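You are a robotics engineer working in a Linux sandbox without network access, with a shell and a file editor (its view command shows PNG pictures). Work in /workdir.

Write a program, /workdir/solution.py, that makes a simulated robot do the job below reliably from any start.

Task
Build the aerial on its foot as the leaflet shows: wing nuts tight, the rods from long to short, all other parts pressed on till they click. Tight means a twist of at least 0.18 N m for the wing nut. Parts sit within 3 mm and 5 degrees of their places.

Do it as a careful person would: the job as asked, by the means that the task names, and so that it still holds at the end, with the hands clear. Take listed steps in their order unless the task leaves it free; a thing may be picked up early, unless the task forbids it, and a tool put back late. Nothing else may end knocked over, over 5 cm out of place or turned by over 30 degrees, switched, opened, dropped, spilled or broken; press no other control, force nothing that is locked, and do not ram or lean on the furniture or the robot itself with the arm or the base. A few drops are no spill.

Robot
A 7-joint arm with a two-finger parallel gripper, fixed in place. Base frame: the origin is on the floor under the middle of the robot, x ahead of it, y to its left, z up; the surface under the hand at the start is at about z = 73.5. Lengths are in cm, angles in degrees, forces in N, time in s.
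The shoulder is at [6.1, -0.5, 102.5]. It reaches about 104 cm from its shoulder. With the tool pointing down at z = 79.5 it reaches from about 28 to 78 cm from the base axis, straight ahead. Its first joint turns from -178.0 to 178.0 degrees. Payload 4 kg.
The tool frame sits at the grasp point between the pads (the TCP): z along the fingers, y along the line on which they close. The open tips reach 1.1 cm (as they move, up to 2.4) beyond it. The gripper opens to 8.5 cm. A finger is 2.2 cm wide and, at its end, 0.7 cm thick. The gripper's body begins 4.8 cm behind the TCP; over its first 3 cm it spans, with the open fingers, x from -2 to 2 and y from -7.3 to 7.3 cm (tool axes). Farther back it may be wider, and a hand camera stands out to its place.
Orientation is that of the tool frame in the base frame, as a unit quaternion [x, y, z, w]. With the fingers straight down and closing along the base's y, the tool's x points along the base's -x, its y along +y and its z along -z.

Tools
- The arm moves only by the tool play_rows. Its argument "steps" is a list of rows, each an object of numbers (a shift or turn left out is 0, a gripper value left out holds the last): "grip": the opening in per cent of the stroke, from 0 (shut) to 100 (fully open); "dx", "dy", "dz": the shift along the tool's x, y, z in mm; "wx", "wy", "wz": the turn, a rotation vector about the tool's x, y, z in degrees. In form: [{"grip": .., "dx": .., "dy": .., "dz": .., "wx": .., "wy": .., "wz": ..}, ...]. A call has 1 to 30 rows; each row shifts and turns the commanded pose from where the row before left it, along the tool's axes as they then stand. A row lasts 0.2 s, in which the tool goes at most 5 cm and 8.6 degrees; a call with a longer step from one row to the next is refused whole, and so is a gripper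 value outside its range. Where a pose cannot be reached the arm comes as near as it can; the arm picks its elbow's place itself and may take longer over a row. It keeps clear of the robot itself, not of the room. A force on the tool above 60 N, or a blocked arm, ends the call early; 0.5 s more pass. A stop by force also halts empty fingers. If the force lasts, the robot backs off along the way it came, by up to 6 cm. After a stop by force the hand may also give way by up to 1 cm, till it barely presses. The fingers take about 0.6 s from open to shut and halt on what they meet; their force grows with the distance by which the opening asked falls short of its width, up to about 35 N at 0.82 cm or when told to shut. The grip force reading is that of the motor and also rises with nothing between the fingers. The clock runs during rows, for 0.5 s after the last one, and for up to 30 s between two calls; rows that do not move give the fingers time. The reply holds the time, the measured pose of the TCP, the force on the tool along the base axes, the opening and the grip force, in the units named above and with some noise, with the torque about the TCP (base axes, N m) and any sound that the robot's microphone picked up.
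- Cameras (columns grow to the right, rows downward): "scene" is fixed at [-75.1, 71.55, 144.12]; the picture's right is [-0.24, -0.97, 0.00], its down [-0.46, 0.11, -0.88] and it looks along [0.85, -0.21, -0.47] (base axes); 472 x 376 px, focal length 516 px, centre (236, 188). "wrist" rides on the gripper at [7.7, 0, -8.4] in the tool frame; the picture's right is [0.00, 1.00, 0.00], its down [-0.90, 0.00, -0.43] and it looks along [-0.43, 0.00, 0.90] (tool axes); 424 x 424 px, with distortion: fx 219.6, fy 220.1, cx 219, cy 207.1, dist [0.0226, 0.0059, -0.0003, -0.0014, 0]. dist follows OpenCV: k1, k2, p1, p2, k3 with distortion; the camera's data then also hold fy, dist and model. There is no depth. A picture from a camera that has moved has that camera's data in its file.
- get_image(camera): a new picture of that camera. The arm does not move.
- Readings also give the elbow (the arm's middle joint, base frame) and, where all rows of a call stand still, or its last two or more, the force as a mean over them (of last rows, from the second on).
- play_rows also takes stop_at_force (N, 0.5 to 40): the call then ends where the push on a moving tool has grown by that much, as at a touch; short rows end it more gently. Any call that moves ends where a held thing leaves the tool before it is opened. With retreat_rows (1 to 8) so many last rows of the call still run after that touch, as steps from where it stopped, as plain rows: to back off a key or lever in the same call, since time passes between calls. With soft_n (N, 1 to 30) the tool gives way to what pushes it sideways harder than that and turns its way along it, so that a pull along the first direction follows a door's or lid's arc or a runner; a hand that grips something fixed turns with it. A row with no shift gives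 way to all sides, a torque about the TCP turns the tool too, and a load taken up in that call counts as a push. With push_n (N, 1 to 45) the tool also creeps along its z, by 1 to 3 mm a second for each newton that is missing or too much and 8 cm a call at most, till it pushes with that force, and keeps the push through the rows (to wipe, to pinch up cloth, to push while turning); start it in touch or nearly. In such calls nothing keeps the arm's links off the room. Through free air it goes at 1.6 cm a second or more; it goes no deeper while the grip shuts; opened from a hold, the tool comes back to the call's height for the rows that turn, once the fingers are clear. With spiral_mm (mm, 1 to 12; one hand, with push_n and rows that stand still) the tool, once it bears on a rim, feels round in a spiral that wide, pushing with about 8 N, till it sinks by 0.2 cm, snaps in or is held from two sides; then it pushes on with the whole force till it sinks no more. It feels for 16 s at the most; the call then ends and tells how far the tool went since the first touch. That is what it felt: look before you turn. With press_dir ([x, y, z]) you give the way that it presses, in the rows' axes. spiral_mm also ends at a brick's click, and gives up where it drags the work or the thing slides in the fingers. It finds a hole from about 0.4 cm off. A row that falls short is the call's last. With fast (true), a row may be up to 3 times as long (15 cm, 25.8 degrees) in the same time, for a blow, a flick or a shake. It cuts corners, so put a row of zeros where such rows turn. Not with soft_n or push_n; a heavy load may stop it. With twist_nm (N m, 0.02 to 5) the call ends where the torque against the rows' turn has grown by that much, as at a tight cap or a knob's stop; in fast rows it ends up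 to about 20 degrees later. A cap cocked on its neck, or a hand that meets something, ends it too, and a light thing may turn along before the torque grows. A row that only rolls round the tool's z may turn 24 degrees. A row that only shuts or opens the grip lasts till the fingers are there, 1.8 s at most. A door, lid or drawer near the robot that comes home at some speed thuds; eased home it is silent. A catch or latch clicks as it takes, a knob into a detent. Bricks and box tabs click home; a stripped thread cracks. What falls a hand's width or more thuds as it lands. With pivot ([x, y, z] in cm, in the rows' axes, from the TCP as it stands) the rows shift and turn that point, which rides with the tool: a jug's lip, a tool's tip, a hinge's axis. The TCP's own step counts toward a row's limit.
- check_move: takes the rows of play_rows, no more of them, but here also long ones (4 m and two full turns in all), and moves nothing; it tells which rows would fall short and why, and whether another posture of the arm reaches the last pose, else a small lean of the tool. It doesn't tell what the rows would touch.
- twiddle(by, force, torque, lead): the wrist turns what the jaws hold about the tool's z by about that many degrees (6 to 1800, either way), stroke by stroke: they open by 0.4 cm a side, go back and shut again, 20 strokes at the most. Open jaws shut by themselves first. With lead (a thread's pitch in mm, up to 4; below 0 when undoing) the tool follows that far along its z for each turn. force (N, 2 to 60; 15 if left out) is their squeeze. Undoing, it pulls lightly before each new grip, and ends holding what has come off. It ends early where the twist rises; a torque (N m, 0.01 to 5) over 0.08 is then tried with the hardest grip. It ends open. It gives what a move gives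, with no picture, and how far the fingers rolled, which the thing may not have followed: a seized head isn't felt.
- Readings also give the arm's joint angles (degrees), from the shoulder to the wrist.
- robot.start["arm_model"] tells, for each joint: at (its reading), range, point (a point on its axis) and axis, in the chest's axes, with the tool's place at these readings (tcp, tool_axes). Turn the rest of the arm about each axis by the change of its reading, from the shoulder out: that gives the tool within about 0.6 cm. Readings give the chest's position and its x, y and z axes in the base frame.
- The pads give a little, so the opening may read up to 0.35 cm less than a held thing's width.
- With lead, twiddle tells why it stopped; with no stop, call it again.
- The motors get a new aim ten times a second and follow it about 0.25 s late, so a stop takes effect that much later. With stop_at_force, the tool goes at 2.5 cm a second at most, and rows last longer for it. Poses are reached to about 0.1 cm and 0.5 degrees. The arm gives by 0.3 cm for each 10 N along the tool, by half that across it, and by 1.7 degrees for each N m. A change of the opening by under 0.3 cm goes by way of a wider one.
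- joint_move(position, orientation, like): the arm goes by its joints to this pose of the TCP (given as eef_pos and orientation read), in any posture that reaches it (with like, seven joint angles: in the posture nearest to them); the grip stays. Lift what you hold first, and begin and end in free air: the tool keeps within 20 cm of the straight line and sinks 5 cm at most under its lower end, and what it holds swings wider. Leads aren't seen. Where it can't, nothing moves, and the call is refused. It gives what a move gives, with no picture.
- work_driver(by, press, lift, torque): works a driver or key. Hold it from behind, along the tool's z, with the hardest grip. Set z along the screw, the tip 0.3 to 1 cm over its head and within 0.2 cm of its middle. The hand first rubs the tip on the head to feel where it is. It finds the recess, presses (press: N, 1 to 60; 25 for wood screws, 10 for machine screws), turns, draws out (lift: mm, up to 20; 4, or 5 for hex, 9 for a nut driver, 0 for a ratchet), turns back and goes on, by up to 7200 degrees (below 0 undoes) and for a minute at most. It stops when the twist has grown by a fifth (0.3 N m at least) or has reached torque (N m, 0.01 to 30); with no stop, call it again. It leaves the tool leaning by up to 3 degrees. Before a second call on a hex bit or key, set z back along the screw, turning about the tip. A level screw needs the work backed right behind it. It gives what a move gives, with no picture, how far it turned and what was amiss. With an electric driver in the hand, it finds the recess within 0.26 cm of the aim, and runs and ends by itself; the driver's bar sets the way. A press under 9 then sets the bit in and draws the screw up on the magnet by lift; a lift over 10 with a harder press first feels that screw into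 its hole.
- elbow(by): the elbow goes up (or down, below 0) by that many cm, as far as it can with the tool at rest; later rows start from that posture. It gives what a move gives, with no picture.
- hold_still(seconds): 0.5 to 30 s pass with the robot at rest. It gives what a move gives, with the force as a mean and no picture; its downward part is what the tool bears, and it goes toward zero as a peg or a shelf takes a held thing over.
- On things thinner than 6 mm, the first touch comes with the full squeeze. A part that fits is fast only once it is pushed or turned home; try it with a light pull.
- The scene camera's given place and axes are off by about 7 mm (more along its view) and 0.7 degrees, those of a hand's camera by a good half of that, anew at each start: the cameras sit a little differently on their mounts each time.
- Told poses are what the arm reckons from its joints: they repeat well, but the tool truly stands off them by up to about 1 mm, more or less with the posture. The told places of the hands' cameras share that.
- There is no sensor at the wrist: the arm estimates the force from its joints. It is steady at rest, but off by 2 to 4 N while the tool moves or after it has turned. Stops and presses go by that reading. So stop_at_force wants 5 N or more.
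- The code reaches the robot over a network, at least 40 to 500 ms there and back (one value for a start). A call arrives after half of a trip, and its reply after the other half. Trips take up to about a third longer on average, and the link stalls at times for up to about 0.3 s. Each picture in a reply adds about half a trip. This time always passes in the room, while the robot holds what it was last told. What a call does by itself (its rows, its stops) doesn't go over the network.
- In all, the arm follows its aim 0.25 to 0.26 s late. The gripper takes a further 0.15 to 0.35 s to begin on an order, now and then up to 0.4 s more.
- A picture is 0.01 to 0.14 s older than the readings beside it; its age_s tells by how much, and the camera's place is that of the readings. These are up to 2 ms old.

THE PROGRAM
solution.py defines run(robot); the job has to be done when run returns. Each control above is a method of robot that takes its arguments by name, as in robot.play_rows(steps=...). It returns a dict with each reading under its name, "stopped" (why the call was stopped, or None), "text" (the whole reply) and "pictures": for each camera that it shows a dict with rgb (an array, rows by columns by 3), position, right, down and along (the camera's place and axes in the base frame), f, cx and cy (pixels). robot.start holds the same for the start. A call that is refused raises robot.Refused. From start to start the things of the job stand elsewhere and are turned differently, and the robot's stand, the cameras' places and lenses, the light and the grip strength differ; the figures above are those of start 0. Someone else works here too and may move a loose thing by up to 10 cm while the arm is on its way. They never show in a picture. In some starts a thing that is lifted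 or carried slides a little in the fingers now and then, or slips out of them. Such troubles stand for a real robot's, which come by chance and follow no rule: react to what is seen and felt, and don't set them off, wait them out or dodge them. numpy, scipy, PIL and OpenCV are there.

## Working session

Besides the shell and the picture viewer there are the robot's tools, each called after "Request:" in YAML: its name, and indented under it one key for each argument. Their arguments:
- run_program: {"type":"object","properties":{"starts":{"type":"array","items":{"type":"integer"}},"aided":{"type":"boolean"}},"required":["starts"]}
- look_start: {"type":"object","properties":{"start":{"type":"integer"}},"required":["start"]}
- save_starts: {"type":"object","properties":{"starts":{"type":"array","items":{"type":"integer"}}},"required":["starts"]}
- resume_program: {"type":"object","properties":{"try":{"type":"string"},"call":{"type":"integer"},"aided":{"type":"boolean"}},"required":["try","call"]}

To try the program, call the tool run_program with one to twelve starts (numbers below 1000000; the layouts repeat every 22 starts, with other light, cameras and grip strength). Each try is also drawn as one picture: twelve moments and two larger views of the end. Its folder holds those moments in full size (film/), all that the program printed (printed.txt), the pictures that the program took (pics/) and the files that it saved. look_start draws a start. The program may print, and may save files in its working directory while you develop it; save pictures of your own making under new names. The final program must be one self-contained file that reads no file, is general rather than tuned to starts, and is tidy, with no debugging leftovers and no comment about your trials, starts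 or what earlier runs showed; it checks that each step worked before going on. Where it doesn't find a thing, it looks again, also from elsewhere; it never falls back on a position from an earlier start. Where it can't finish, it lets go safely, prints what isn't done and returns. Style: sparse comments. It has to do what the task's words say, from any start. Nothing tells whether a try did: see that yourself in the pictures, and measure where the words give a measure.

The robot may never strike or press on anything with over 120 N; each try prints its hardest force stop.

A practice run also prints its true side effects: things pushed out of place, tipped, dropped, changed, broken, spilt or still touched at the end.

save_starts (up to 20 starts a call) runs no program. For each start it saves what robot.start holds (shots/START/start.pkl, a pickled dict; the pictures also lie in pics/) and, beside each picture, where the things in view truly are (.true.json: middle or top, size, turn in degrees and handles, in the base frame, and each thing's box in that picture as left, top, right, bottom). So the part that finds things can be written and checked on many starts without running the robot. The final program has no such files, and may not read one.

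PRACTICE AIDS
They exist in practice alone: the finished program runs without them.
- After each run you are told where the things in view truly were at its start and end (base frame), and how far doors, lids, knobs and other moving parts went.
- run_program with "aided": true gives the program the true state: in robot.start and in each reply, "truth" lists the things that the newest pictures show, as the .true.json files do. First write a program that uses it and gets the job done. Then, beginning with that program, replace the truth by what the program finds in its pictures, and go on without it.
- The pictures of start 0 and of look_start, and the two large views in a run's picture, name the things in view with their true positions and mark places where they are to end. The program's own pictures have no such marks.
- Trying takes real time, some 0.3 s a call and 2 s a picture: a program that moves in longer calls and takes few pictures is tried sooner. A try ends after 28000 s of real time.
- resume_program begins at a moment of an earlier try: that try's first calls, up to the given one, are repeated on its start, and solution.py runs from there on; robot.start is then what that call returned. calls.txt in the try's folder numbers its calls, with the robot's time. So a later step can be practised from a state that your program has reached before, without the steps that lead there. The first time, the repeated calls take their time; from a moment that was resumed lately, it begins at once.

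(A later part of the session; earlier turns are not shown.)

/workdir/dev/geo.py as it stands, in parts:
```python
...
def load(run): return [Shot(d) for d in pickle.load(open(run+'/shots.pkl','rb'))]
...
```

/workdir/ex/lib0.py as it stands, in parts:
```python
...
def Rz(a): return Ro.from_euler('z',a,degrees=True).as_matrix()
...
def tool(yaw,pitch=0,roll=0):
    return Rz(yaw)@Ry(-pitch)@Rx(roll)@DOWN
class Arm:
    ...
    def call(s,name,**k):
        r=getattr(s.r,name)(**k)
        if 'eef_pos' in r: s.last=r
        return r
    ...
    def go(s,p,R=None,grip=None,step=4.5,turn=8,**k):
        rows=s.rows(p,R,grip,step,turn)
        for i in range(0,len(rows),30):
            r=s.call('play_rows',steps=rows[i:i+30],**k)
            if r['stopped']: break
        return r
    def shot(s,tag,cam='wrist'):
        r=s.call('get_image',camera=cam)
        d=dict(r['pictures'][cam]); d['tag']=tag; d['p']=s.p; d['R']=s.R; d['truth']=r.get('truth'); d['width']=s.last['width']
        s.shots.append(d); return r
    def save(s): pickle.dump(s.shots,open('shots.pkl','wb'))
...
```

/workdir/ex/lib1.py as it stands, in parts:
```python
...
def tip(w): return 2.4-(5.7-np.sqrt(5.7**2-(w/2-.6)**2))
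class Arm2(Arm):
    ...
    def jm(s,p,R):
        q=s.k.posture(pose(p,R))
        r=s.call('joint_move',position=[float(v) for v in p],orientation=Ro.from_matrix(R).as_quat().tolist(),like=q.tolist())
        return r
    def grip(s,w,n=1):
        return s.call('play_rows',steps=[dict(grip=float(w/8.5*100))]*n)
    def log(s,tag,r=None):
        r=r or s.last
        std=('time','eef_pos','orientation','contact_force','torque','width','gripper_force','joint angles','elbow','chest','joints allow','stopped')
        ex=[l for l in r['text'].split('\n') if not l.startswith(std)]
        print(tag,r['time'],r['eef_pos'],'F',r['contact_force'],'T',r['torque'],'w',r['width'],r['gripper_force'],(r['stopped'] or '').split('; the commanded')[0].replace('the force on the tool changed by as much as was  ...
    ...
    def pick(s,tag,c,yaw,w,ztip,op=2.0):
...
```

View /workdir/v/b.png

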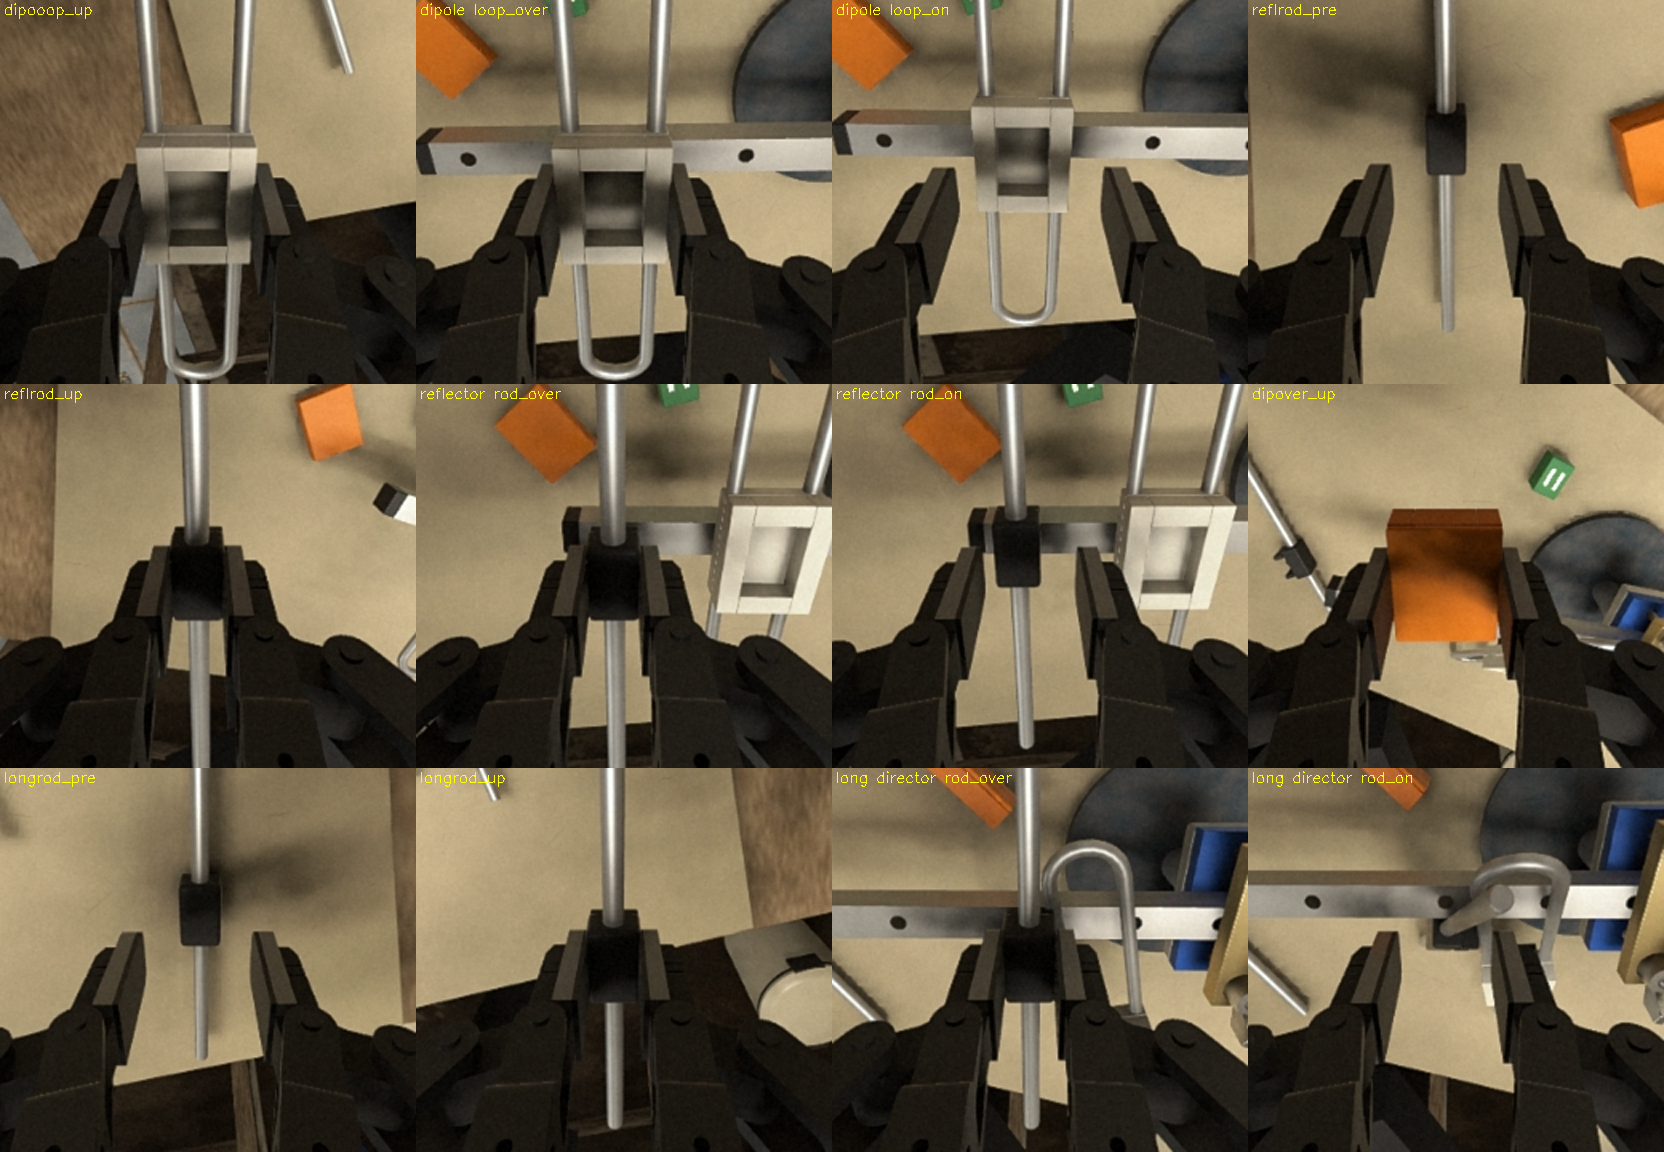

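View /workdir/v/a.png

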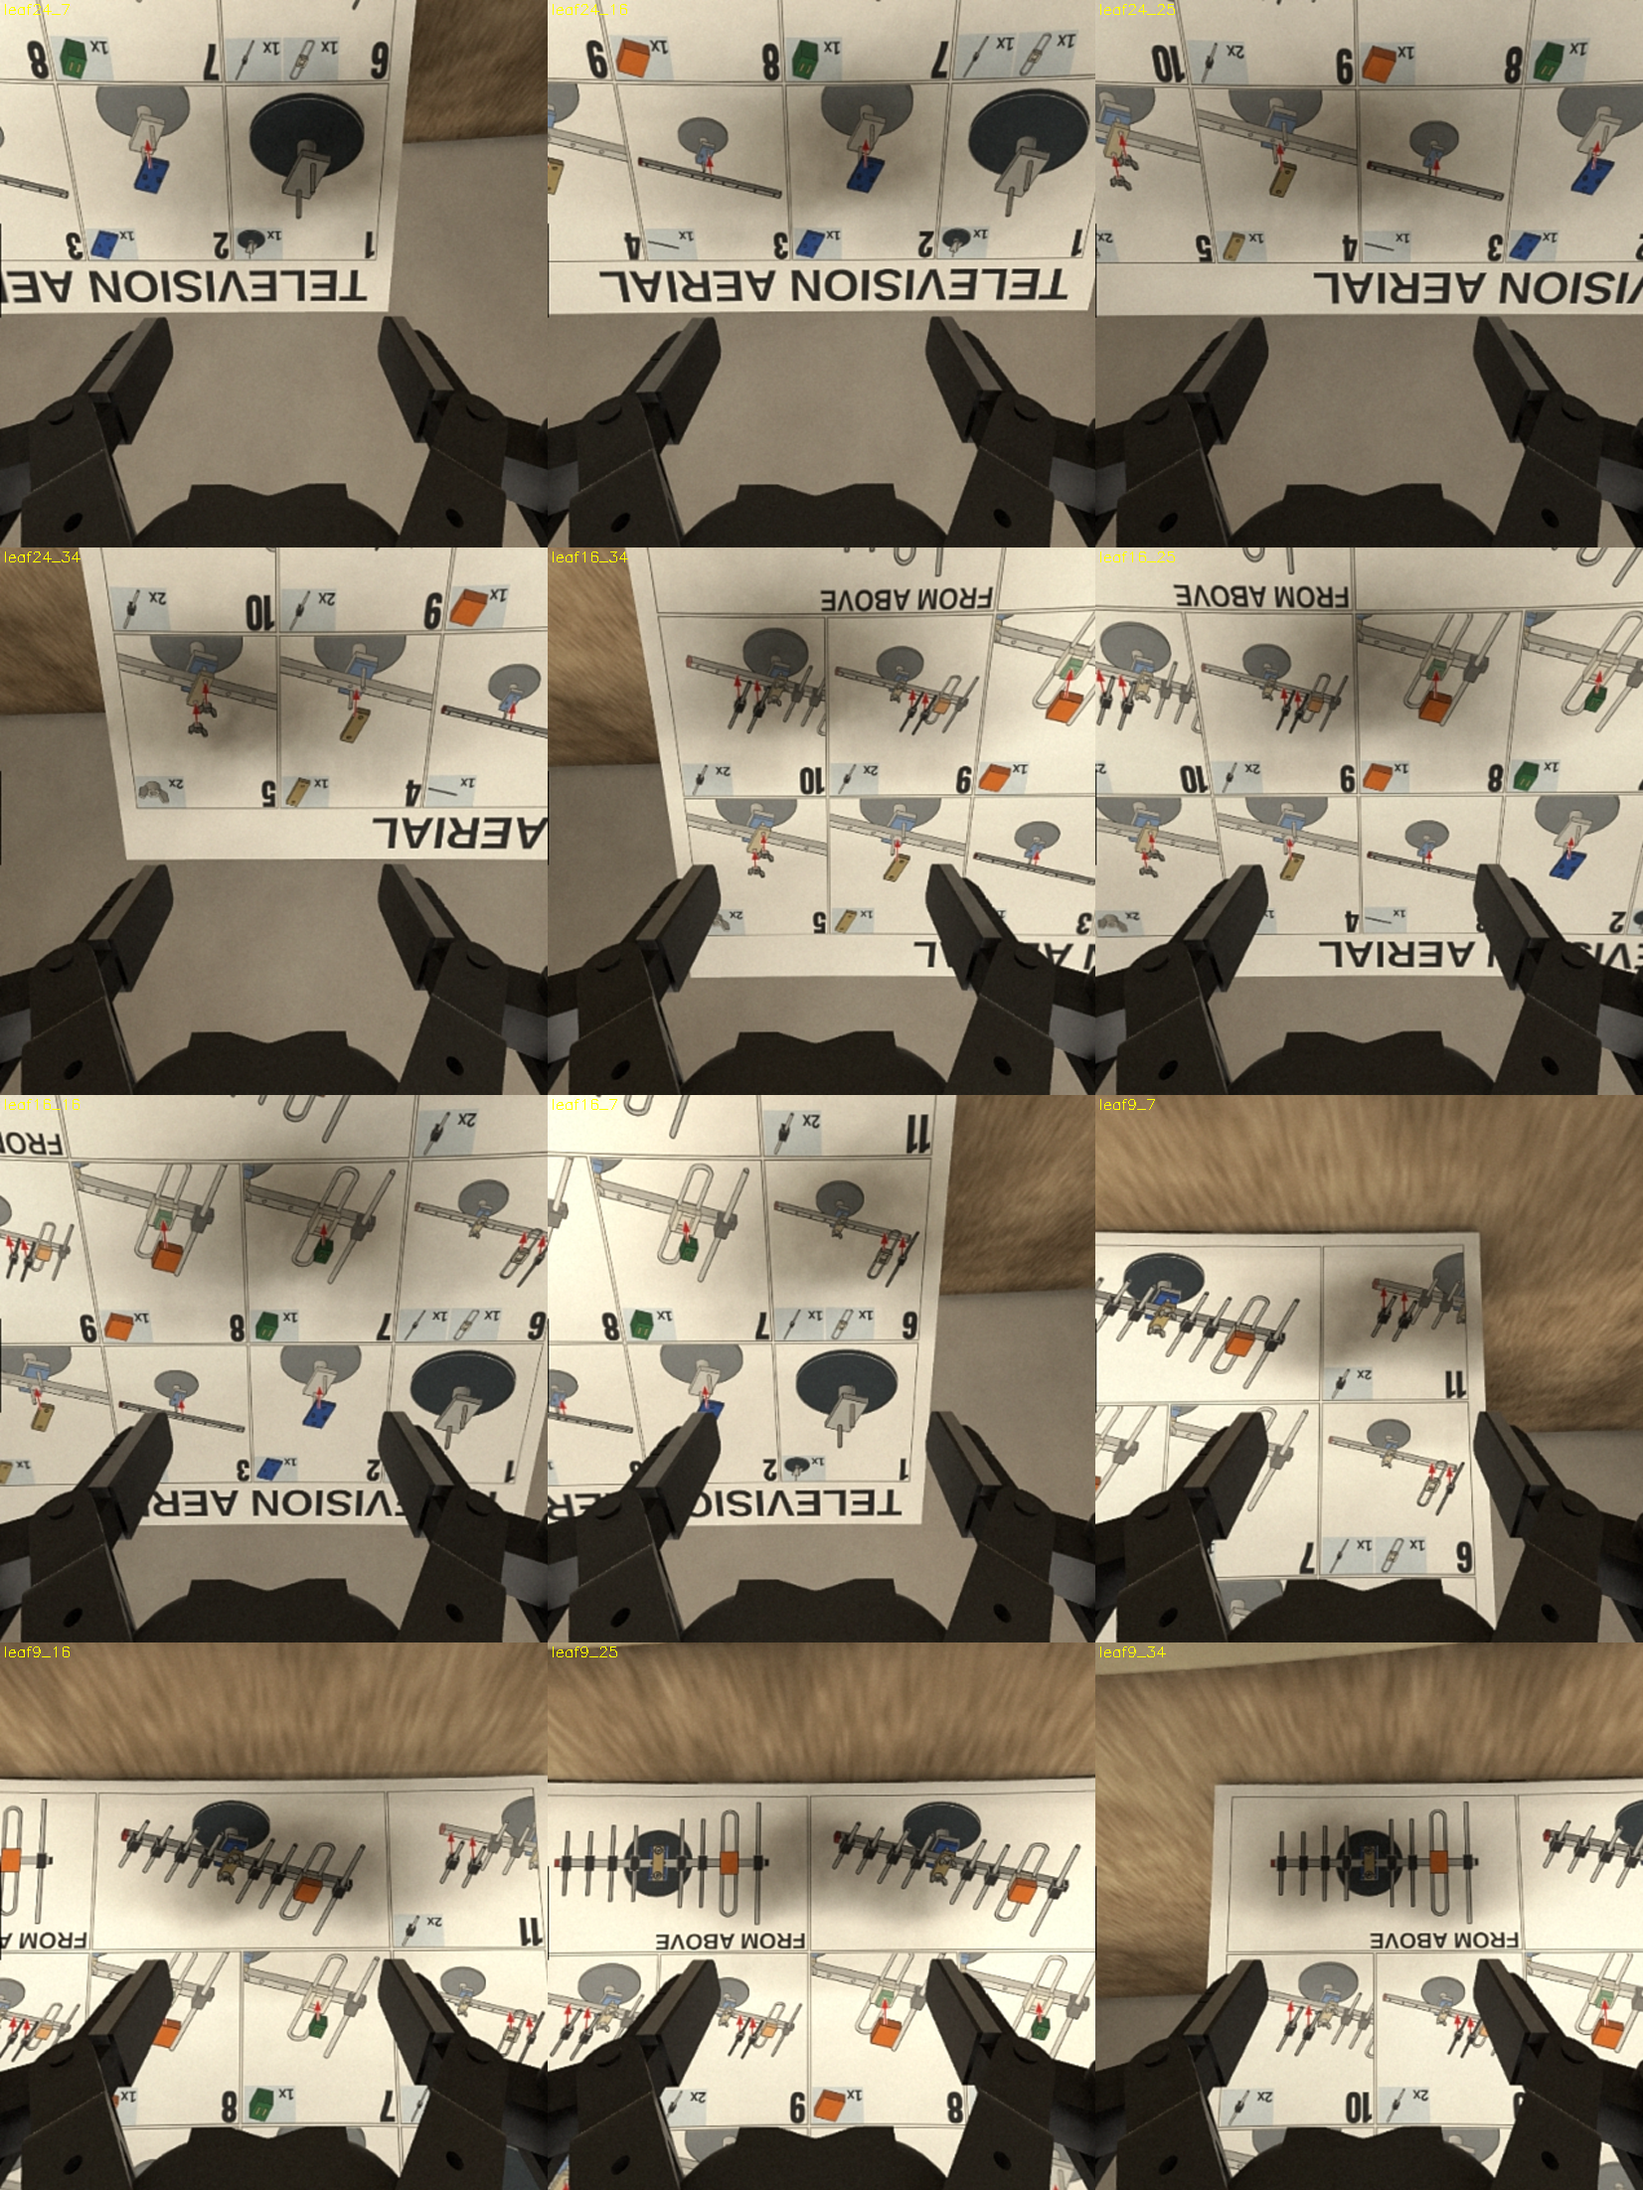

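```bash
cd /workdir; cat > dev/c1.py <<'E'
import pickle,cv2,numpy as np
rows=[]
for r,tags in (('014_start2',('sv2','sv4')),('014_start13',('sv2','sv5')),('014_start11',('sv2','sv6'))):
    S={s['tag']:s for s in pickle.load(open('runs/'+r+'/shots.pkl','rb'))}
    ref=np.median(S['sv7']['rgb'][20:150,20:400].reshape(-1,3),0); print(r,ref,[np.median(S[t]['rgb'][130:230,150:300].reshape(-1,3),0) for t in('sv3','sv4')])
    row=[]
    for t in tags:
        im=cv2.GaussianBlur(S[t]['rgb'].astype(np.float32),(0,0),.7)[:300]/ref
        l=im.mean(2); a=(im[...,2]-im[...,0])/(l+.08); g=(im[...,1]-im[...,0])/(l+.08)
        row+=[S[t]['rgb'][:300,:,::-1],cv2.cvtColor(np.clip(100+a*300,0,255).astype(np.uint8),8)]
    rows.append(np.hstack(row))
cv2.imwrite('v/a.png',np.vstack(rows))
ims=[cv2.resize(pickle.load(open(f'shots/{i}/start.pkl','rb'))['pictures']['wrist']['rgb'][:,:,::-1],(212,212),interpolation=cv2.INTER_AREA) for i in range(24)]
cv2.imwrite('v/a.png',np.vstack(rows+[np.hstack(ims[i:i+8]) for i in (0,8,16)]))
E
python3 dev/c1.py; python3 -c "
import pickle
S=pickle.load(open('/workdir/runs/014_start13/shots.pkl','rb'))
for t in S[6]['truth']: print(t)
d=pickle.load(open('/workdir/shots/0/start.pkl','rb')); print(d['arm_model']); print(d.keys())
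"
```

```text
014_start2 [157. 134.  97.] [array([132., 111.,  83.]), array([141., 118.,  86.])]
014_start13 [184. 162. 130.] [array([161., 139., 110.]), array([144., 126., 100.])]
014_start11 [220. 185. 140.] [array([191., 157., 118.]), array([185., 155., 116.])]
{'name': 'aerial foot', 'centre': [50.0, 33.0, 80.0], 'size': [13.4, 13.4, 10.9], 'yaw': -45.0, 'tilt': 0, 'foot_top_z': [74.6, 85.5]}
{'name': 'boom saddle', 'centre': [37.8, 64.1, 75.3], 'size': [3.6, 7.0, 1.5], 'yaw': -47.0, 'tilt': 0, 'foot_top_z': [74.6, 76.1]}
{'name': 'aerial boom', 'centre': [35.8, 15.6, 75.3], 'size': [42.0, 1.5, 1.5], 'yaw': 135.0, 'tilt': 0, 'foot_top_z': [74.6, 76.1]}
{'name': 'clamp plate', 'centre': [55.0, 21.7, 75.0], 'size': [2.2, 7.0, 0.9], 'yaw': 129.0, 'tilt': 0, 'foot_top_z': [74.6, 75.5]}
{'name': 'wing nut', 'centre': [65.9, 37.1, 75.5], 'size': [3.0, 1.5, 1.8], 'yaw': -29.0, 'tilt': 0, 'foot_top_z': [74.6, 76.4]}
{'name': 'reflector rod', 'centre': [22.0, 61.0, 75.7], 'size': [1.8, 25.0, 2.2], 'yaw': -45.0, 'tilt': 0, 'foot_top_z': [74.6, 76.8]}
{'name': 'dipole loop', 'centre': [12.5, 63.6, 74.7], 'size': [3.6, 21.4, 2.5], 'yaw': -61.0, 'tilt': 0, 'foot_top_z': [73.5, 76.0]}
{'name': 'balun block', 'centre': [28.4, 47.5, 75.6], 'size': [1.9, 2.9, 2.0], 'yaw': -45.0, 'tilt': 0, 'foot_top_z': [74.6, 76.6]}
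{'name': 'dipole cover', 'centre': [42.7, 54.2, 75.3], 'size': [3.6, 4.6, 1.5], 'yaw': -152.0, 'tilt': 0, 'foot_top_z': [74.6, 76.1]}
{'name': 'long director rod', 'centre': [77.1, -7.2, 74.9], 'size': [1.8, 18.0, 2.2], 'yaw': 99.0, 'tilt': 174, 'foot_top_z': [73.1, 76.6]}
{'name': 'long director rod', 'centre': [70.8, 16.5, 75.7], 'size': [1.8, 18.0, 2.2], 'yaw': -45.0, 'tilt': 0, 'foot_top_z': [74.6, 76.8]}
{'name': 'medium director rod', 'centre': [64.0, 14.8, 75.7], 'size': [1.8, 15.5, 2.2], 'yaw': -45.0, 'tilt': 0, 'foot_top_z': [74.6, 76.8]}
{'name': 'medium director rod', 'centre': [75.9, 11.4, 75.7], 'size': [1.8, 15.5, 2.2], 'yaw': -45.0, 'tilt': 0, 'foot_top_z': [74.6, 76.8]}
{'name': 'short director rod', 'centre': [90.8, 5.6, 74.6], 'size': [1.8, 13.0, 2.2], 'yaw': -15.0, 'tilt': 0, 'foot_top_z': [73.5, 75.7]}
{'name': 'short director rod', 'centre': [69.1, 9.7, 75.7], 'size': [1.8, 13.0, 2.2], 'yaw': -45.0, 'tilt': 0, 'foot_top_z': [74.6, 76.8]}
{'name': 'beige work board', 'centre': [47.5, 30.6, 74.0], 'size': [86.0, 38.0, 1.1], 'yaw': -45.0, 'tilt': 0, 'foot_top_z': [73.5, 74.6]}
{'at': [14.76, 27.23, -24.98, 73.37, 11.26, 81.78, 141.13], 'range': [[-175.0, 175.0], [-126.0, 126.0], [-175.0, 175.0], [2.0, 145.0], [-175.0, 175.0], [-117.0, 117.0], [-175.0, 175.0]], 'point': [[6.0, 0.0, -12.84], [6.14, -0.52, 0.0], [15.61, 1.32, 18.71], [24.54, 4.27, 37.54], [40.21, 17.72, 34.68], [48.36, 24.32, 33.17], [48.35, 24.33, 16.42]], 'axis': [[0.0, 0.0, 1.0], [-0.2549, 0.967, 0.0], [-0.4425, -0.1166, -0.8892], [-0.5941, 0.7808, 0.1933], [-0.7703, -0.6215, 0.1429], [-0.628, 0.7783, -0.0001], [-0.0002, -0.0001, 1.0]], 'slides': [False, False, False, False, False, False, False], 'tcp': [48.36, 24.33, 2.22], 'tool_axes': [[-1.0, -0.0006, -0.0002], [-0.0006, 1.0, 0.0001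], [0.0002, 0.0001, -1.0]]}
dict_keys(['stopped', 'text', 'time', 'eef_pos', 'orientation', 'contact_force', 'torque', 'width', 'gripper_force', 'joint angles', 'elbow', 'chest position', 'chest axes', 'pictures', 'arm_model'])
```

View /workdir/v/a.png

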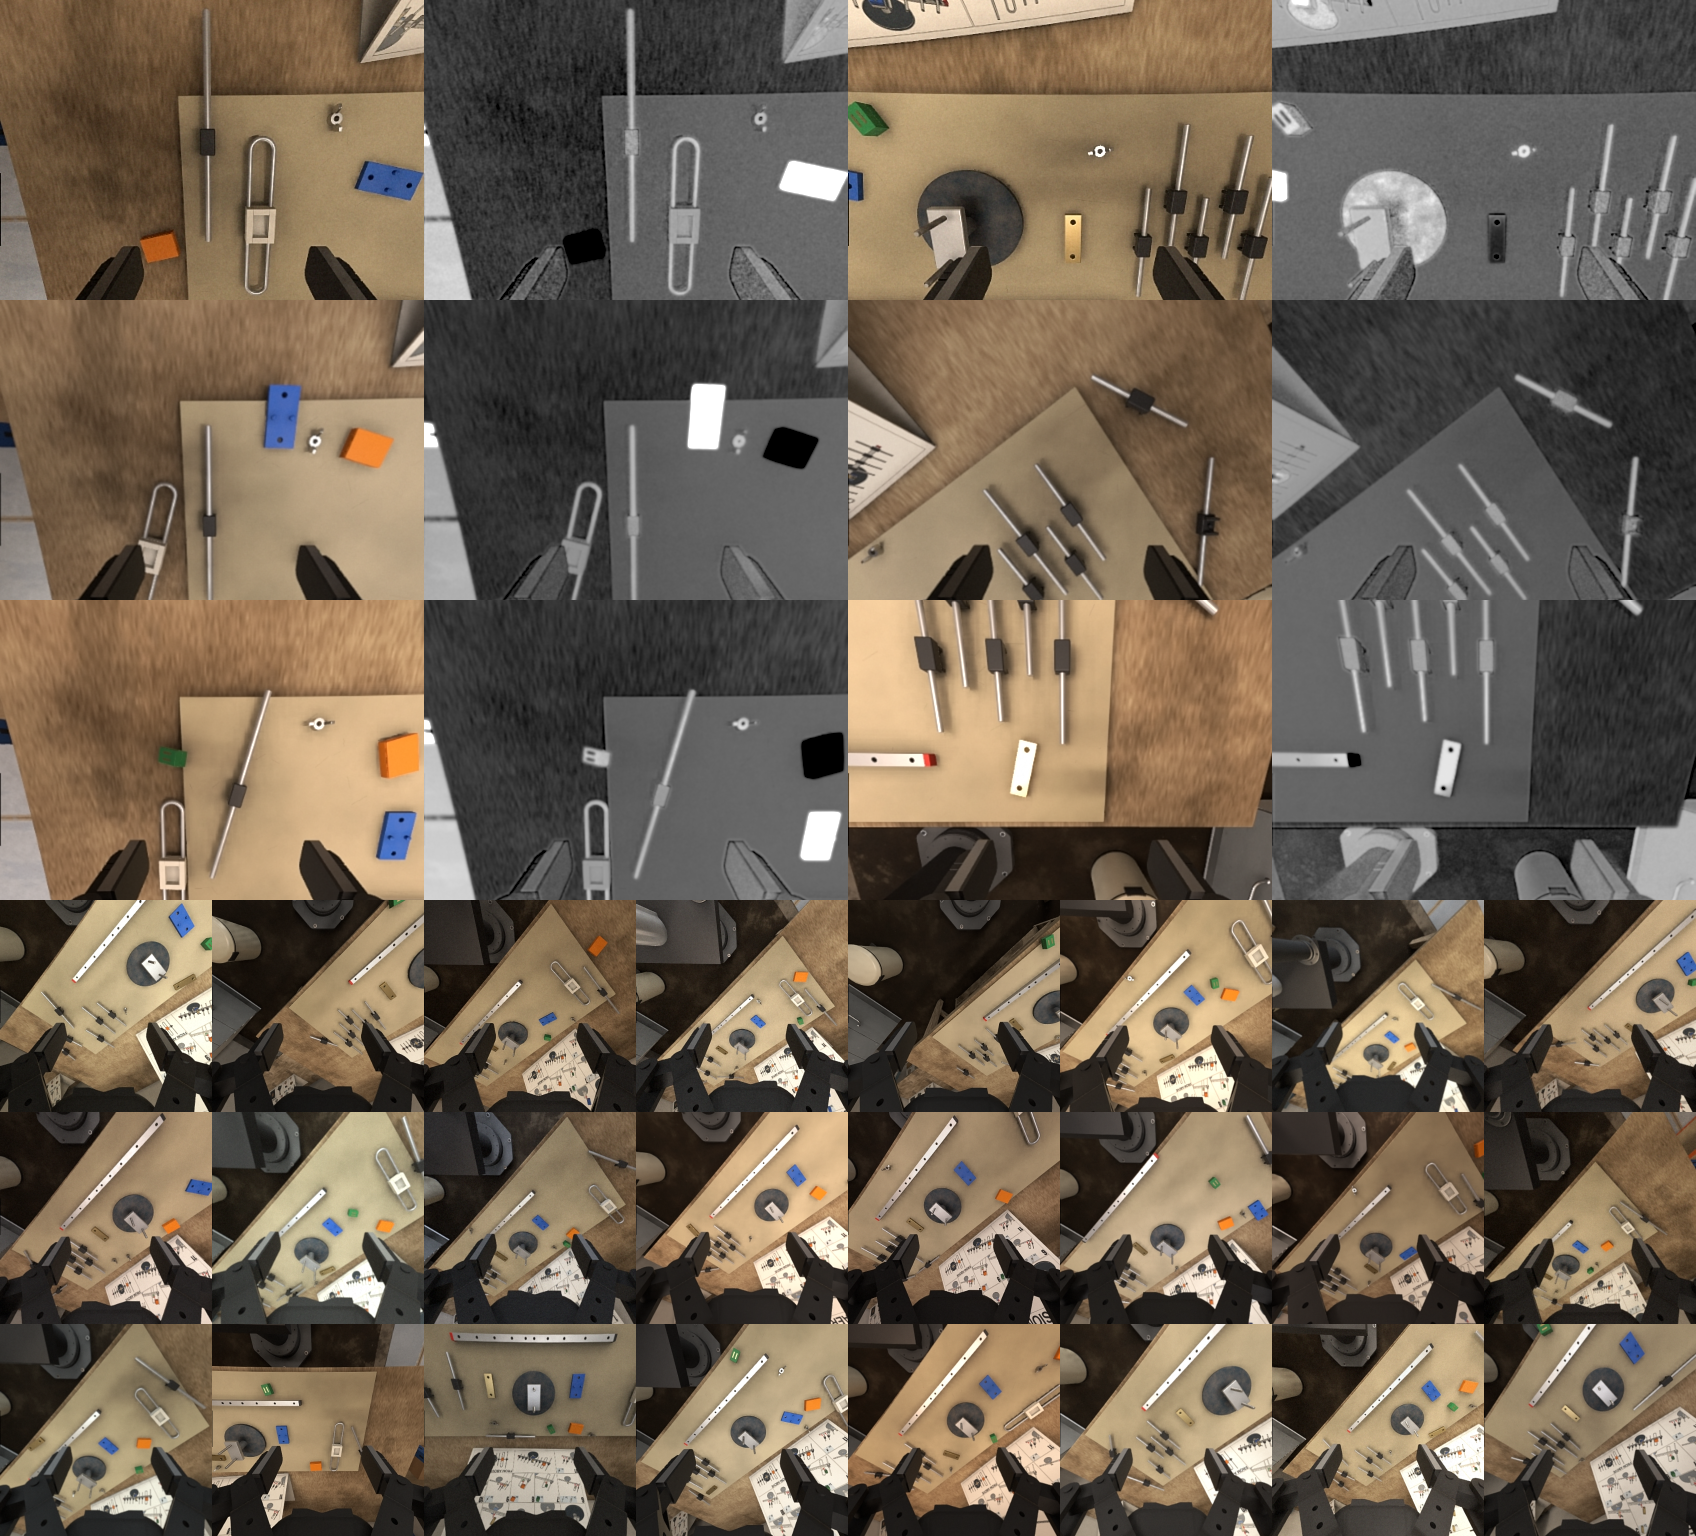

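```bash
cd /workdir; cat > ex/e9.py <<'E'
def run(robot):
    a=Arm2(robot); Z=np.array([0,0,1.])
    try:
        t=robot.start['truth'][0]; F=np.array(t['centre'][:2]+[74.6]); y=t['yaw']
        def view(tag,c,yaw,pitch=0,jm=False):
            R=tool(yaw,pitch); p=c-R@a.cam
            if jm: a.jm(p,R)
            else: a.go(p,R)
            return a.shot(tag)
        T=view('high',F+48*Z,y-90,-15,True)['truth']
        for k in (-100,0,100):
            view('cal%d'%k,F+26*Z-Rz(y-90+k)@[8,0,0],y-90+k,0,True)
        rods=[t for t in T+robot.start['truth'] if 'director' in t['name']]
        t=max(rods,key=lambda t:t['tilt']-abs(np.hypot(*t['centre'][:2])-76)/10); print(t)
        c=np.array(t['centre']); az=np.degrees(np.arctan2(c[1],c[0]-6))
        y0=az+180+(t['yaw']-az+90)%180-90
        for k in (-90,-45,0,45,90):
            if k==-90: a.jm(np.r_[c[:2]*.85,92],tool(y0+k))
            view('rod%d'%k,c+13*Z-Rz(y0+k)@[7,0,0],y0+k)
            if k==0:
                view('rodtop',c+13*Z,y0+k,-15); view('rodlow',c+9*Z-Rz(y0+k)@[11,0,0],y0+k,20)
        a.go(np.r_[c[:2]*.85,92])
        def tr(name): return [t for t in a.shot('t')['truth']+T if t['name']==name][0]
        for name,w,zt,seat in (('balun block',1.9,1.3,1.3),('dipole cover',3.6,.4,2.4)):
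            t=tr(name)
            a.pick(name[:3],t['centre'],(t['yaw']+90-y)%180+y,w,t['foot_top_z'][0]+zt)
            d=tr('dipole loop'); R=tool((d['yaw']+90-y)%180+y+180)
            a.jm(np.r_[d['centre'][:2],88],R); d=tr('dipole loop'); print(d)
            P=np.r_[d['centre'][:2],d['foot_top_z'][0]]; h=zt+tip(w)
            for i in range(2): a.go(P+Z*(3+h),R)
            a.shot(name+'_over'); print(tr(name))
            a.go(P+Z*(seat-.9+h),R,step=.1,stop_at_force=6); a.log('in %.2f'%(P[2]+h)); print(tr(name))
            for f in (6,10,15):
                r=a.call('play_rows',steps=[{}]*8,push_n=f); a.log('push %d'%f)
            a.shot(name+'_in')
            a.go(a.p+.3*Z); a.grip(w+3); a.go(P+Z*7,R); a.shot(name+'_on'); print(tr(name),tr('dipole loop'))
            a.go(P+Z*7,Rz(60)@R); a.shot(name+'_on2'); a.go(P+Z*14,R)
    finally: a.save()
E
cat ex/lib0.py ex/lib1.py ex/e9.py > solution.py
```

```text
(no output)
```

Request:
run_program:
  starts: [8,20,9]
  aided: true

```text
start 8: the program ran to its end; ended at 163 s after 92 calls; force stops 0; side effects: none; picture: runs/015_start8/film.png
truly, at the start (base frame, cm): aerial foot middle [51.9, 37.2, 80.0], turned -44.0 degrees; boom saddle middle [43.2, 56.3, 75.3], turned -11.0 degrees; aerial boom middle [42.0, 27.2, 75.3], turned -44.0 degrees; clamp plate middle [59.8, 25.9, 75.0], turned -44.0 degrees; wing nut middle [72.7, 31.4, 75.5], turned 56.0 degrees; wing nut middle [70.6, 36.9, 75.5], turned -139.0 degrees; reflector rod middle [14.5, 63.6, 74.6], turned 118.0 degrees; dipole loop middle [32.7, 63.9, 75.8], turned -44.0 degrees; balun block middle [23.5, 61.4, 75.6], turned -79.0 degrees; dipole cover middle [56.3, 50.8, 75.3], turned -141.0 degrees; long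 director rod middle [76.0, -2.9, 74.6], turned -142.0 degrees; long director rod middle [72.8, 20.8, 75.7], turned -44.0 degrees; medium director rod middle [66.1, 19.1, 75.7], turned -44.0 degrees; medium director rod middle [78.0, 15.8, 75.7], turned -44.0 degrees; short director rod middle [92.8, 4.4, 74.6], turned -137.0 degrees; short director rod middle [71.2, 14.0, 75.7], turned -44.0 degrees
truly, at the end (base frame, cm): aerial foot middle [51.9, 37.2, 80.0], turned -44.0 degrees; boom saddle middle [43.2, 56.3, 75.3], turned -11.0 degrees; aerial boom middle [42.0, 27.2, 75.3], turned -44.0 degrees; clamp plate middle [59.8, 25.9, 75.0], turned -44.0 degrees; wing nut middle [72.7, 31.4, 75.5], turned 56.0 degrees; wing nut middle [70.6, 36.9, 75.5], turned -139.0 degrees; reflector rod middle [14.5, 63.6, 74.6], turned 118.0 degrees; dipole loop middle [32.8, 63.8, 75.8], turned -44.0 degrees; dipole cover middle [32.8, 63.8, 77.9], turned -44.0 degrees; long director rod middle [76.0, -2.9, 74.6], turned -142.0 degrees; long director rod middle [72.8, 20.8, 75.7], turned -44.0 degrees; medium director rod middle [66.1, 19.1, 75.7], turned -44.0 degrees; medium director rod middle [78.0, 15.8, 75.7], turned -44.0 degrees; short director rod middle [92.8, 4.4, 74.6], turned -137.0 degrees; short director rod middle [71.2, 14.0, 75.7], turned -44.0 degrees; beige work board middle [49.4, 34.7, 74.0], turned -44.0 degrees
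block', 'centre': [32.8, 63.9, 78.5], 'size': [1.9, 2.9, 2.0], 'yaw': 136.0, 'tilt': 0, 'foot_top_z': [77.5, 79.5]}
in 78.29 91.4 [32.63, 63.89, 80.65] F [-0.4, 0.3, 1.3] T [-0.09, -0.02, 0.01] w 1.91 42.9 stopped in row 10: FORCE 
{'name': 'balun block', 'centre': [32.8, 63.9, 77.9], 'size': [1.9, 2.9, 2.0], 'yaw': 136.0, 'tilt': 0, 'foot_top_z': [76.9, 78.9]}
push 6 94.4 [32.62, 63.91, 79.94] F [-0.5, 0.1, 5.3] T [-0.42, -0.05, 0.04] w 1.91 42.8  ['mean force: [-0.13, 0.24, 2.89]', 'heard: snap']
push 10 96.8 [32.63, 63.94, 79.93] F [-1.1, -1.7, 9.7] T [-0.5, -0.14, -0.01] w 1.91 42.2  ['mean force: [-1.28, -1.37, 9.31]']
push 15 99.3 [32.67, 63.97, 79.93] F [-1.5, -2.5, 15.2] T [-0.49, -0.03, 0.0] w 1.91 42.1  ['mean force: [-1.56, -3.03, 14.11]']
{'name': 'balun block', 'centre': [32.8, 64.0, 77.2], 'size': [1.9, 2.9, 2.0], 'yaw': 136.0, 'tilt': 0, 'foot_top_z': [76.2, 78.2]} {'name': 'dipole loop', 'centre': [32.8, 64.0, 75.8], 'size': [3.6, 21.4, 2.5], 'yaw': -44.0, 'tilt': 0, 'foot_top_z': [74.6, 77.1]}
dip down 124.5 [56.28, 50.78, 77.29] F [-0.3, -0.7, 0.7] T [0.14, 0.0, -0.01] w 5.61 0.1  
dip shut 126.5 [56.32, 50.8, 77.24] F [0.0, -0.1, 0.4] T [0.05, -0.04, -0.11] w 3.59 43.0  ['mean force: [-0.14, -0.35, 0.71]']
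dip up 129.6 [50.29, 44.81, 93.0] F [1.0, 0.2, -0.5] T [0.0, 0.3, -0.07] w 3.59 43.3  
{'name': 'dipole loop', 'centre': [32.8, 64.0, 75.8], 'size': [3.6, 21.4, 2.5], 'yaw': -44.0, 'tilt': 0, 'foot_top_z': [74.6, 77.1]}
{'name': 'dipole cover', 'centre': [32.9, 63.8, 78.5], 'size': [3.6, 4.6, 1.5], 'yaw': -44.0, 'tilt': 0, 'foot_top_z': [77.7, 79.2]}
in 77.27 142.7 [32.78, 64.0, 79.7] F [1.2, 1.8, 2.4] T [-0.14, -0.05, 0.0] w 3.59 43.0 stopped in row 11: FORCE ['heard: snap']
{'name': 'dipole cover', 'centre': [32.8, 63.9, 77.9], 'size': [3.6, 4.6, 1.5], 'yaw': -44.0, 'tilt': 0, 'foot_top_z': [77.1, 78.6]}
push 6 145.7 [32.79, 63.99, 79.7] F [0.2, 0.9, 6.1] T [-0.2, -0.01, -0.04] w 3.59 42.4  ['mean force: [0.38, 1.02, 5.11]']
push 10 148.2 [32.8, 64.0, 79.7] F [0.5, 0.6, 9.0] T [-0.33, 0.16, -0.01] w 3.59 42.9  ['mean force: [-0.08, -0.2, 9.33]']
push 15 150.7 [32.81, 64.02, 79.69] F [-0.4, -0.9, 14.8] T [-0.53, 0.19, 0.0] w 3.59 43.0  ['mean force: [-0.35, -0.97, 14.12]']
{'name': 'dipole cover', 'centre': [32.8, 63.8, 77.9], 'size': [3.6, 4.6, 1.5], 'yaw': -44.0, 'tilt': 0, 'foot_top_z': [77.1, 78.6]} {'name': 'dipole loop', 'centre': [32.8, 63.8, 75.8], 'size': [3.6, 21.4, 2.5], 'yaw': -44.0, 'tilt': 0, 'foot_top_z': [74.6, 77.1]}

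start 20: the program ran to its end; ended at 129 s after 91 calls; force stops 0; side effects: none; picture: runs/015_start20/film.png
truly, at the start (base frame, cm): aerial foot middle [39.0, 35.9, 80.0], turned -44.0 degrees; boom saddle middle [27.6, 43.6, 75.3], turned -44.0 degrees; aerial boom middle [29.1, 26.0, 75.3], turned -44.0 degrees; clamp plate middle [54.6, 30.3, 75.0], turned 157.0 degrees; wing nut middle [22.6, 57.2, 75.5], turned -49.0 degrees; wing nut middle [62.6, 29.9, 75.5], turned 180.0 degrees; reflector rod middle [4.8, 70.0, 74.6], turned 88.0 degrees; dipole loop middle [34.9, 58.5, 75.8], turned -136.0 degrees; balun block middle [46.0, 47.0, 75.6], turned -65.0 degrees; dipole cover middle [18.4, 62.7, 75.3], turned 78.0 degrees; long director rod middle [63.5, 7.8, 75.7], turned -44.0 degrees; long director rod middle [60.0, 19.6, 75.7], turned -44.0 degrees; medium director rod middle [53.2, 17.8, 75.7], turned -44.0 degrees; medium director rod middle [65.1, 14.6, 75.7], turned -44.0 degrees; short director rod middle [66.3, -4.0, 74.6], turned -12.0 degrees; short director rod middle [76.5, 4.7, 74.6], turned 5.0 degrees
truly, at the end (base frame, cm): aerial foot middle [39.0, 35.9, 80.0], turned -44.0 degrees; boom saddle middle [27.6, 43.6, 75.3], turned -44.0 degrees; aerial boom middle [29.1, 26.0, 75.3], turned -44.0 degrees; clamp plate middle [54.6, 30.3, 75.0], turned 157.0 degrees; wing nut middle [22.6, 57.2, 75.5], turned -49.0 degrees; wing nut middle [62.6, 29.9, 75.5], turned 180.0 degrees; reflector rod middle [4.8, 70.0, 74.6], turned 88.0 degrees; dipole loop middle [35.1, 58.7, 75.8], turned -136.0 degrees; dipole cover middle [35.1, 58.7, 77.9], turned 44.0 degrees; long director rod middle [63.5, 7.8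, 75.7], turned -44.0 degrees; long director rod middle [60.0, 19.6, 75.7], turned -44.0 degrees; medium director rod middle [53.2, 17.8, 75.7], turned -44.0 degrees; medium director rod middle [65.1, 14.6, 75.7], turned -44.0 degrees; short director rod middle [66.3, -4.0, 74.6], turned -12.0 degrees; short director rod middle [76.5, 4.7, 74.6], turned 5.0 degrees; beige work board middle [36.6, 33.4, 74.0], turned -44.0 degrees
ck', 'centre': [34.8, 58.5, 78.7], 'size': [1.9, 2.9, 2.0], 'yaw': -136.0, 'tilt': 1, 'foot_top_z': [77.7, 79.7]}
in 78.29 77.5 [34.85, 58.51, 79.89] F [-0.4, 0.0, 1.6] T [-0.1, -0.08, 0.15] w 1.92 39.4 stopped in row 19: FORCE ['heard: snap']
{'name': 'balun block', 'centre': [34.9, 58.5, 77.2], 'size': [1.9, 2.9, 2.0], 'yaw': -136.0, 'tilt': 1, 'foot_top_z': [76.2, 78.2]}
push 6 79.8 [34.85, 58.54, 79.89] F [-1.1, -1.4, 5.1] T [-0.05, 0.13, 0.02] w 1.92 40.1  ['mean force: [-1.12, -1.29, 5.2]']
push 10 82.0 [34.87, 58.61, 79.87] F [-1.8, -2.9, 9.8] T [-0.02, 0.15, 0.02] w 1.92 40.0  ['mean force: [-1.82, -2.79, 9.11]']
push 15 84.2 [34.91, 58.65, 79.85] F [-1.6, -3.3, 15.1] T [-0.34, 0.21, 0.14] w 1.92 39.8  ['mean force: [-1.43, -3.1, 14.12]']
{'name': 'balun block', 'centre': [35.0, 58.6, 77.2], 'size': [1.9, 2.9, 2.0], 'yaw': -136.0, 'tilt': 0, 'foot_top_z': [76.2, 78.2]} {'name': 'dipole loop', 'centre': [35.0, 58.6, 75.8], 'size': [3.6, 21.4, 2.5], 'yaw': -136.0, 'tilt': 0, 'foot_top_z': [74.6, 77.1]}
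dip down 101.4 [18.38, 62.64, 77.25] F [1.6, 1.1, 1.7] T [-0.3, 0.44, -0.04] w 5.59 0.1  
dip shut 103.2 [18.37, 62.65, 77.24] F [1.1, 1.2, 1.4] T [-0.27, 0.22, -0.04] w 3.6 40.0  ['mean force: [1.23, 1.1, 1.45]']
dip up 105.6 [18.18, 61.78, 93.06] F [0.0, 2.3, 1.4] T [-0.4, 0.2, -0.08] w 3.6 39.5  
{'name': 'dipole loop', 'centre': [35.0, 58.6, 75.8], 'size': [3.6, 21.4, 2.5], 'yaw': -136.0, 'tilt': 0, 'foot_top_z': [74.6, 77.1]}
{'name': 'dipole cover', 'centre': [35.0, 58.6, 78.4], 'size': [3.6, 4.6, 1.5], 'yaw': 44.0, 'tilt': 0, 'foot_top_z': [77.7, 79.2]}
in 77.27 113.8 [34.98, 58.6, 79.72] F [-0.2, 0.9, 1.3] T [-0.05, -0.03, 0.15] w 3.6 39.7 stopped in row 9: FORCE ['heard: snap']
{'name': 'dipole cover', 'centre': [35.0, 58.6, 77.9], 'size': [3.6, 4.6, 1.5], 'yaw': 44.0, 'tilt': 0, 'foot_top_z': [77.1, 78.6]}
push 6 116.1 [35.04, 58.65, 79.73] F [-1.1, -2.0, 5.8] T [-0.1, 0.21, 0.01] w 3.6 39.8  ['mean force: [-1.11, -1.77, 5.16]']
push 10 118.3 [35.05, 58.68, 79.73] F [-2.2, -3.6, 10.3] T [-0.05, 0.17, -0.01] w 3.6 40.2  ['mean force: [-2.04, -3.57, 9.51]']
push 15 120.5 [35.09, 58.7, 79.73] F [-3.4, -4.2, 15.3] T [-0.15, 0.18, -0.01] w 3.6 39.8  ['mean force: [-3.2, -4.15, 14.24]']
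{'name': 'dipole cover', 'centre': [35.1, 58.7, 77.9], 'size': [3.6, 4.6, 1.5], 'yaw': 44.0, 'tilt': 0, 'foot_top_z': [77.1, 78.6]} {'name': 'dipole loop', 'centre': [35.1, 58.7, 75.8], 'size': [3.6, 21.4, 2.5], 'yaw': -136.0, 'tilt': 0, 'foot_top_z': [74.6, 77.1]}

start 9: the program ran to its end; ended at 159 s after 91 calls; force stops 0; side effects: none; picture: runs/015_start9/film.png
truly, at the start (base frame, cm): aerial foot middle [46.4, 36.6, 80.0], turned -45.0 degrees; boom saddle middle [35.1, 44.3, 75.3], turned -45.0 degrees; aerial boom middle [36.5, 26.7, 75.3], turned -45.0 degrees; clamp plate middle [57.3, 43.2, 75.0], turned -149.0 degrees; wing nut middle [65.3, 38.1, 75.5], turned -39.0 degrees; reflector rod middle [15.5, 66.3, 75.7], turned 129.0 degrees; dipole loop middle [19.9, 62.1, 75.8], turned -49.0 degrees; balun block middle [29.3, 50.6, 75.6], turned -7.0 degrees; dipole cover middle [34.3, 62.3, 75.3], turned 169.0 degrees; long director rod middle [70.8, 25.1, 75.7], turned 43.0 degrees; long director rod middle [81.5, 4.4, 74.6], turned -64.0 degrees; medium director rod middle [60.5, 18.3, 75.7], turned -45.0 degrees; medium director rod middle [73.6, 27.8, 75.7], turned -132.0 degrees; short director rod middle [77.4, 9.9, 75.7], turned -45.0 degrees; short director rod middle [65.5, 13.2, 75.7], turned -45.0 degrees; beige work board middle [44.0, 34.1, 74.0], turned -45.0 degrees
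truly, at the end (base frame, cm): aerial foot middle [46.4, 36.6, 80.0], turned -45.0 degrees; boom saddle middle [35.1, 44.3, 75.3], turned -45.0 degrees; aerial boom middle [36.5, 26.7, 75.3], turned -45.0 degrees; clamp plate middle [57.3, 43.2, 75.0], turned -149.0 degrees; wing nut middle [65.3, 38.1, 75.5], turned -39.0 degrees; reflector rod middle [15.5, 66.3, 75.7], turned 129.0 degrees; dipole loop middle [19.8, 62.2, 75.8], turned -49.0 degrees; dipole cover middle [19.8, 62.2, 77.9], turned -49.0 degrees; long director rod middle [70.8, 25.1, 75.7], turned 43.0 degrees; long director rod middle [81.5, 4.4, 74.6], turned -64.0 degrees; medium director rod middle [60.5, 18.3, 75.7], turned -45.0 degrees; medium director rod middle [73.6, 27.8, 75.7], turned -132.0 degrees; short director rod middle [77.4, 9.9, 75.7], turned -45.0 degrees; short director rod middle [65.5, 13.2, 75.7], turned -45.0 degrees; beige work board middle [44.0, 34.1, 74.0], turned -45.0 degrees
ck', 'centre': [19.9, 62.1, 78.5], 'size': [1.9, 2.9, 2.0], 'yaw': 131.0, 'tilt': 1, 'foot_top_z': [77.5, 79.5]}
in 78.29 91.6 [19.93, 62.12, 79.97] F [0.1, 0.8, 0.5] T [-0.14, 0.04, -0.04] w 1.91 30.9 stopped in row 19: FORCE ['heard: snap']
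{'name': 'balun block', 'centre': [19.9, 62.1, 77.2], 'size': [1.9, 2.9, 2.0], 'yaw': 131.0, 'tilt': 0, 'foot_top_z': [76.2, 78.2]}
push 6 94.2 [19.94, 62.15, 79.96] F [-0.1, -1.1, 5.6] T [-0.24, 0.07, 0.01] w 1.91 30.6  ['mean force: [-0.2, -1.16, 5.43]']
push 10 96.6 [19.98, 62.2, 79.96] F [-1.0, -2.5, 9.9] T [-0.21, 0.12, 0.05] w 1.91 30.3  ['mean force: [-0.48, -2.73, 9.11]']
push 15 98.9 [19.94, 62.26, 79.96] F [-0.3, -3.7, 14.0] T [-0.33, 0.11, 0.03] w 1.91 30.5  ['mean force: [-0.65, -3.59, 13.93]']
{'name': 'balun block', 'centre': [19.9, 62.2, 77.2], 'size': [1.9, 2.9, 2.0], 'yaw': 131.0, 'tilt': 0, 'foot_top_z': [76.2, 78.2]} {'name': 'dipole loop', 'centre': [19.9, 62.2, 75.8], 'size': [3.6, 21.4, 2.5], 'yaw': -49.0, 'tilt': 0, 'foot_top_z': [74.6, 77.1]}
dip down 122.6 [34.24, 62.25, 77.22] F [1.2, 0.8, 1.0] T [-0.19, 0.16, 0.13] w 5.66 0.0  
dip shut 124.4 [34.26, 62.27, 77.27] F [1.1, 1.0, 0.8] T [-0.23, 0.13, 0.12] w 3.59 30.9  ['mean force: [0.95, 0.85, 0.91]']
dip up 127.4 [31.98, 57.35, 92.95] F [-0.5, 1.2, -0.2] T [-0.15, 0.05, 0.08] w 3.59 31.4  
{'name': 'dipole loop', 'centre': [19.9, 62.2, 75.8], 'size': [3.6, 21.4, 2.5], 'yaw': -49.0, 'tilt': 0, 'foot_top_z': [74.6, 77.1]}
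{'name': 'dipole cover', 'centre': [19.9, 62.1, 78.4], 'size': [3.6, 4.6, 1.5], 'yaw': -49.0, 'tilt': 1, 'foot_top_z': [77.6, 79.1]}
in 77.27 141.8 [19.88, 62.22, 79.8] F [-0.4, -1.2, 1.1] T [0.25, -0.02, 0.07] w 3.59 30.4 stopped in row 11: FORCE ['heard: snap']
{'name': 'dipole cover', 'centre': [19.8, 62.2, 77.9], 'size': [3.6, 4.6, 1.5], 'yaw': -49.0, 'tilt': 1, 'foot_top_z': [77.1, 78.6]}
push 6 144.5 [19.87, 62.23, 79.79] F [0.4, -2.5, 4.9] T [0.22, 0.06, 0.07] w 3.59 31.0  ['mean force: [0.0, -2.68, 5.32]']
push 10 146.9 [19.86, 62.26, 79.79] F [0.3, -3.0, 8.5] T [0.23, 0.04, 0.02] w 3.59 30.5  ['mean force: [-0.05, -3.94, 8.96]']
push 15 149.2 [19.87, 62.32, 79.78] F [-0.6, -4.8, 14.9] T [0.1, 0.08, -0.01] w 3.59 30.8  ['mean force: [-0.28, -4.83, 14.03]']
{'name': 'dipole cover', 'centre': [19.8, 62.2, 77.9], 'size': [3.6, 4.6, 1.5], 'yaw': -49.0, 'tilt': 0, 'foot_top_z': [77.1, 78.6]} {'name': 'dipole loop', 'centre': [19.8, 62.2, 75.8], 'size': [3.6, 21.4, 2.5], 'yaw': -49.0, 'tilt': 0, 'foot_top_z': [74.6, 77.1]}
```

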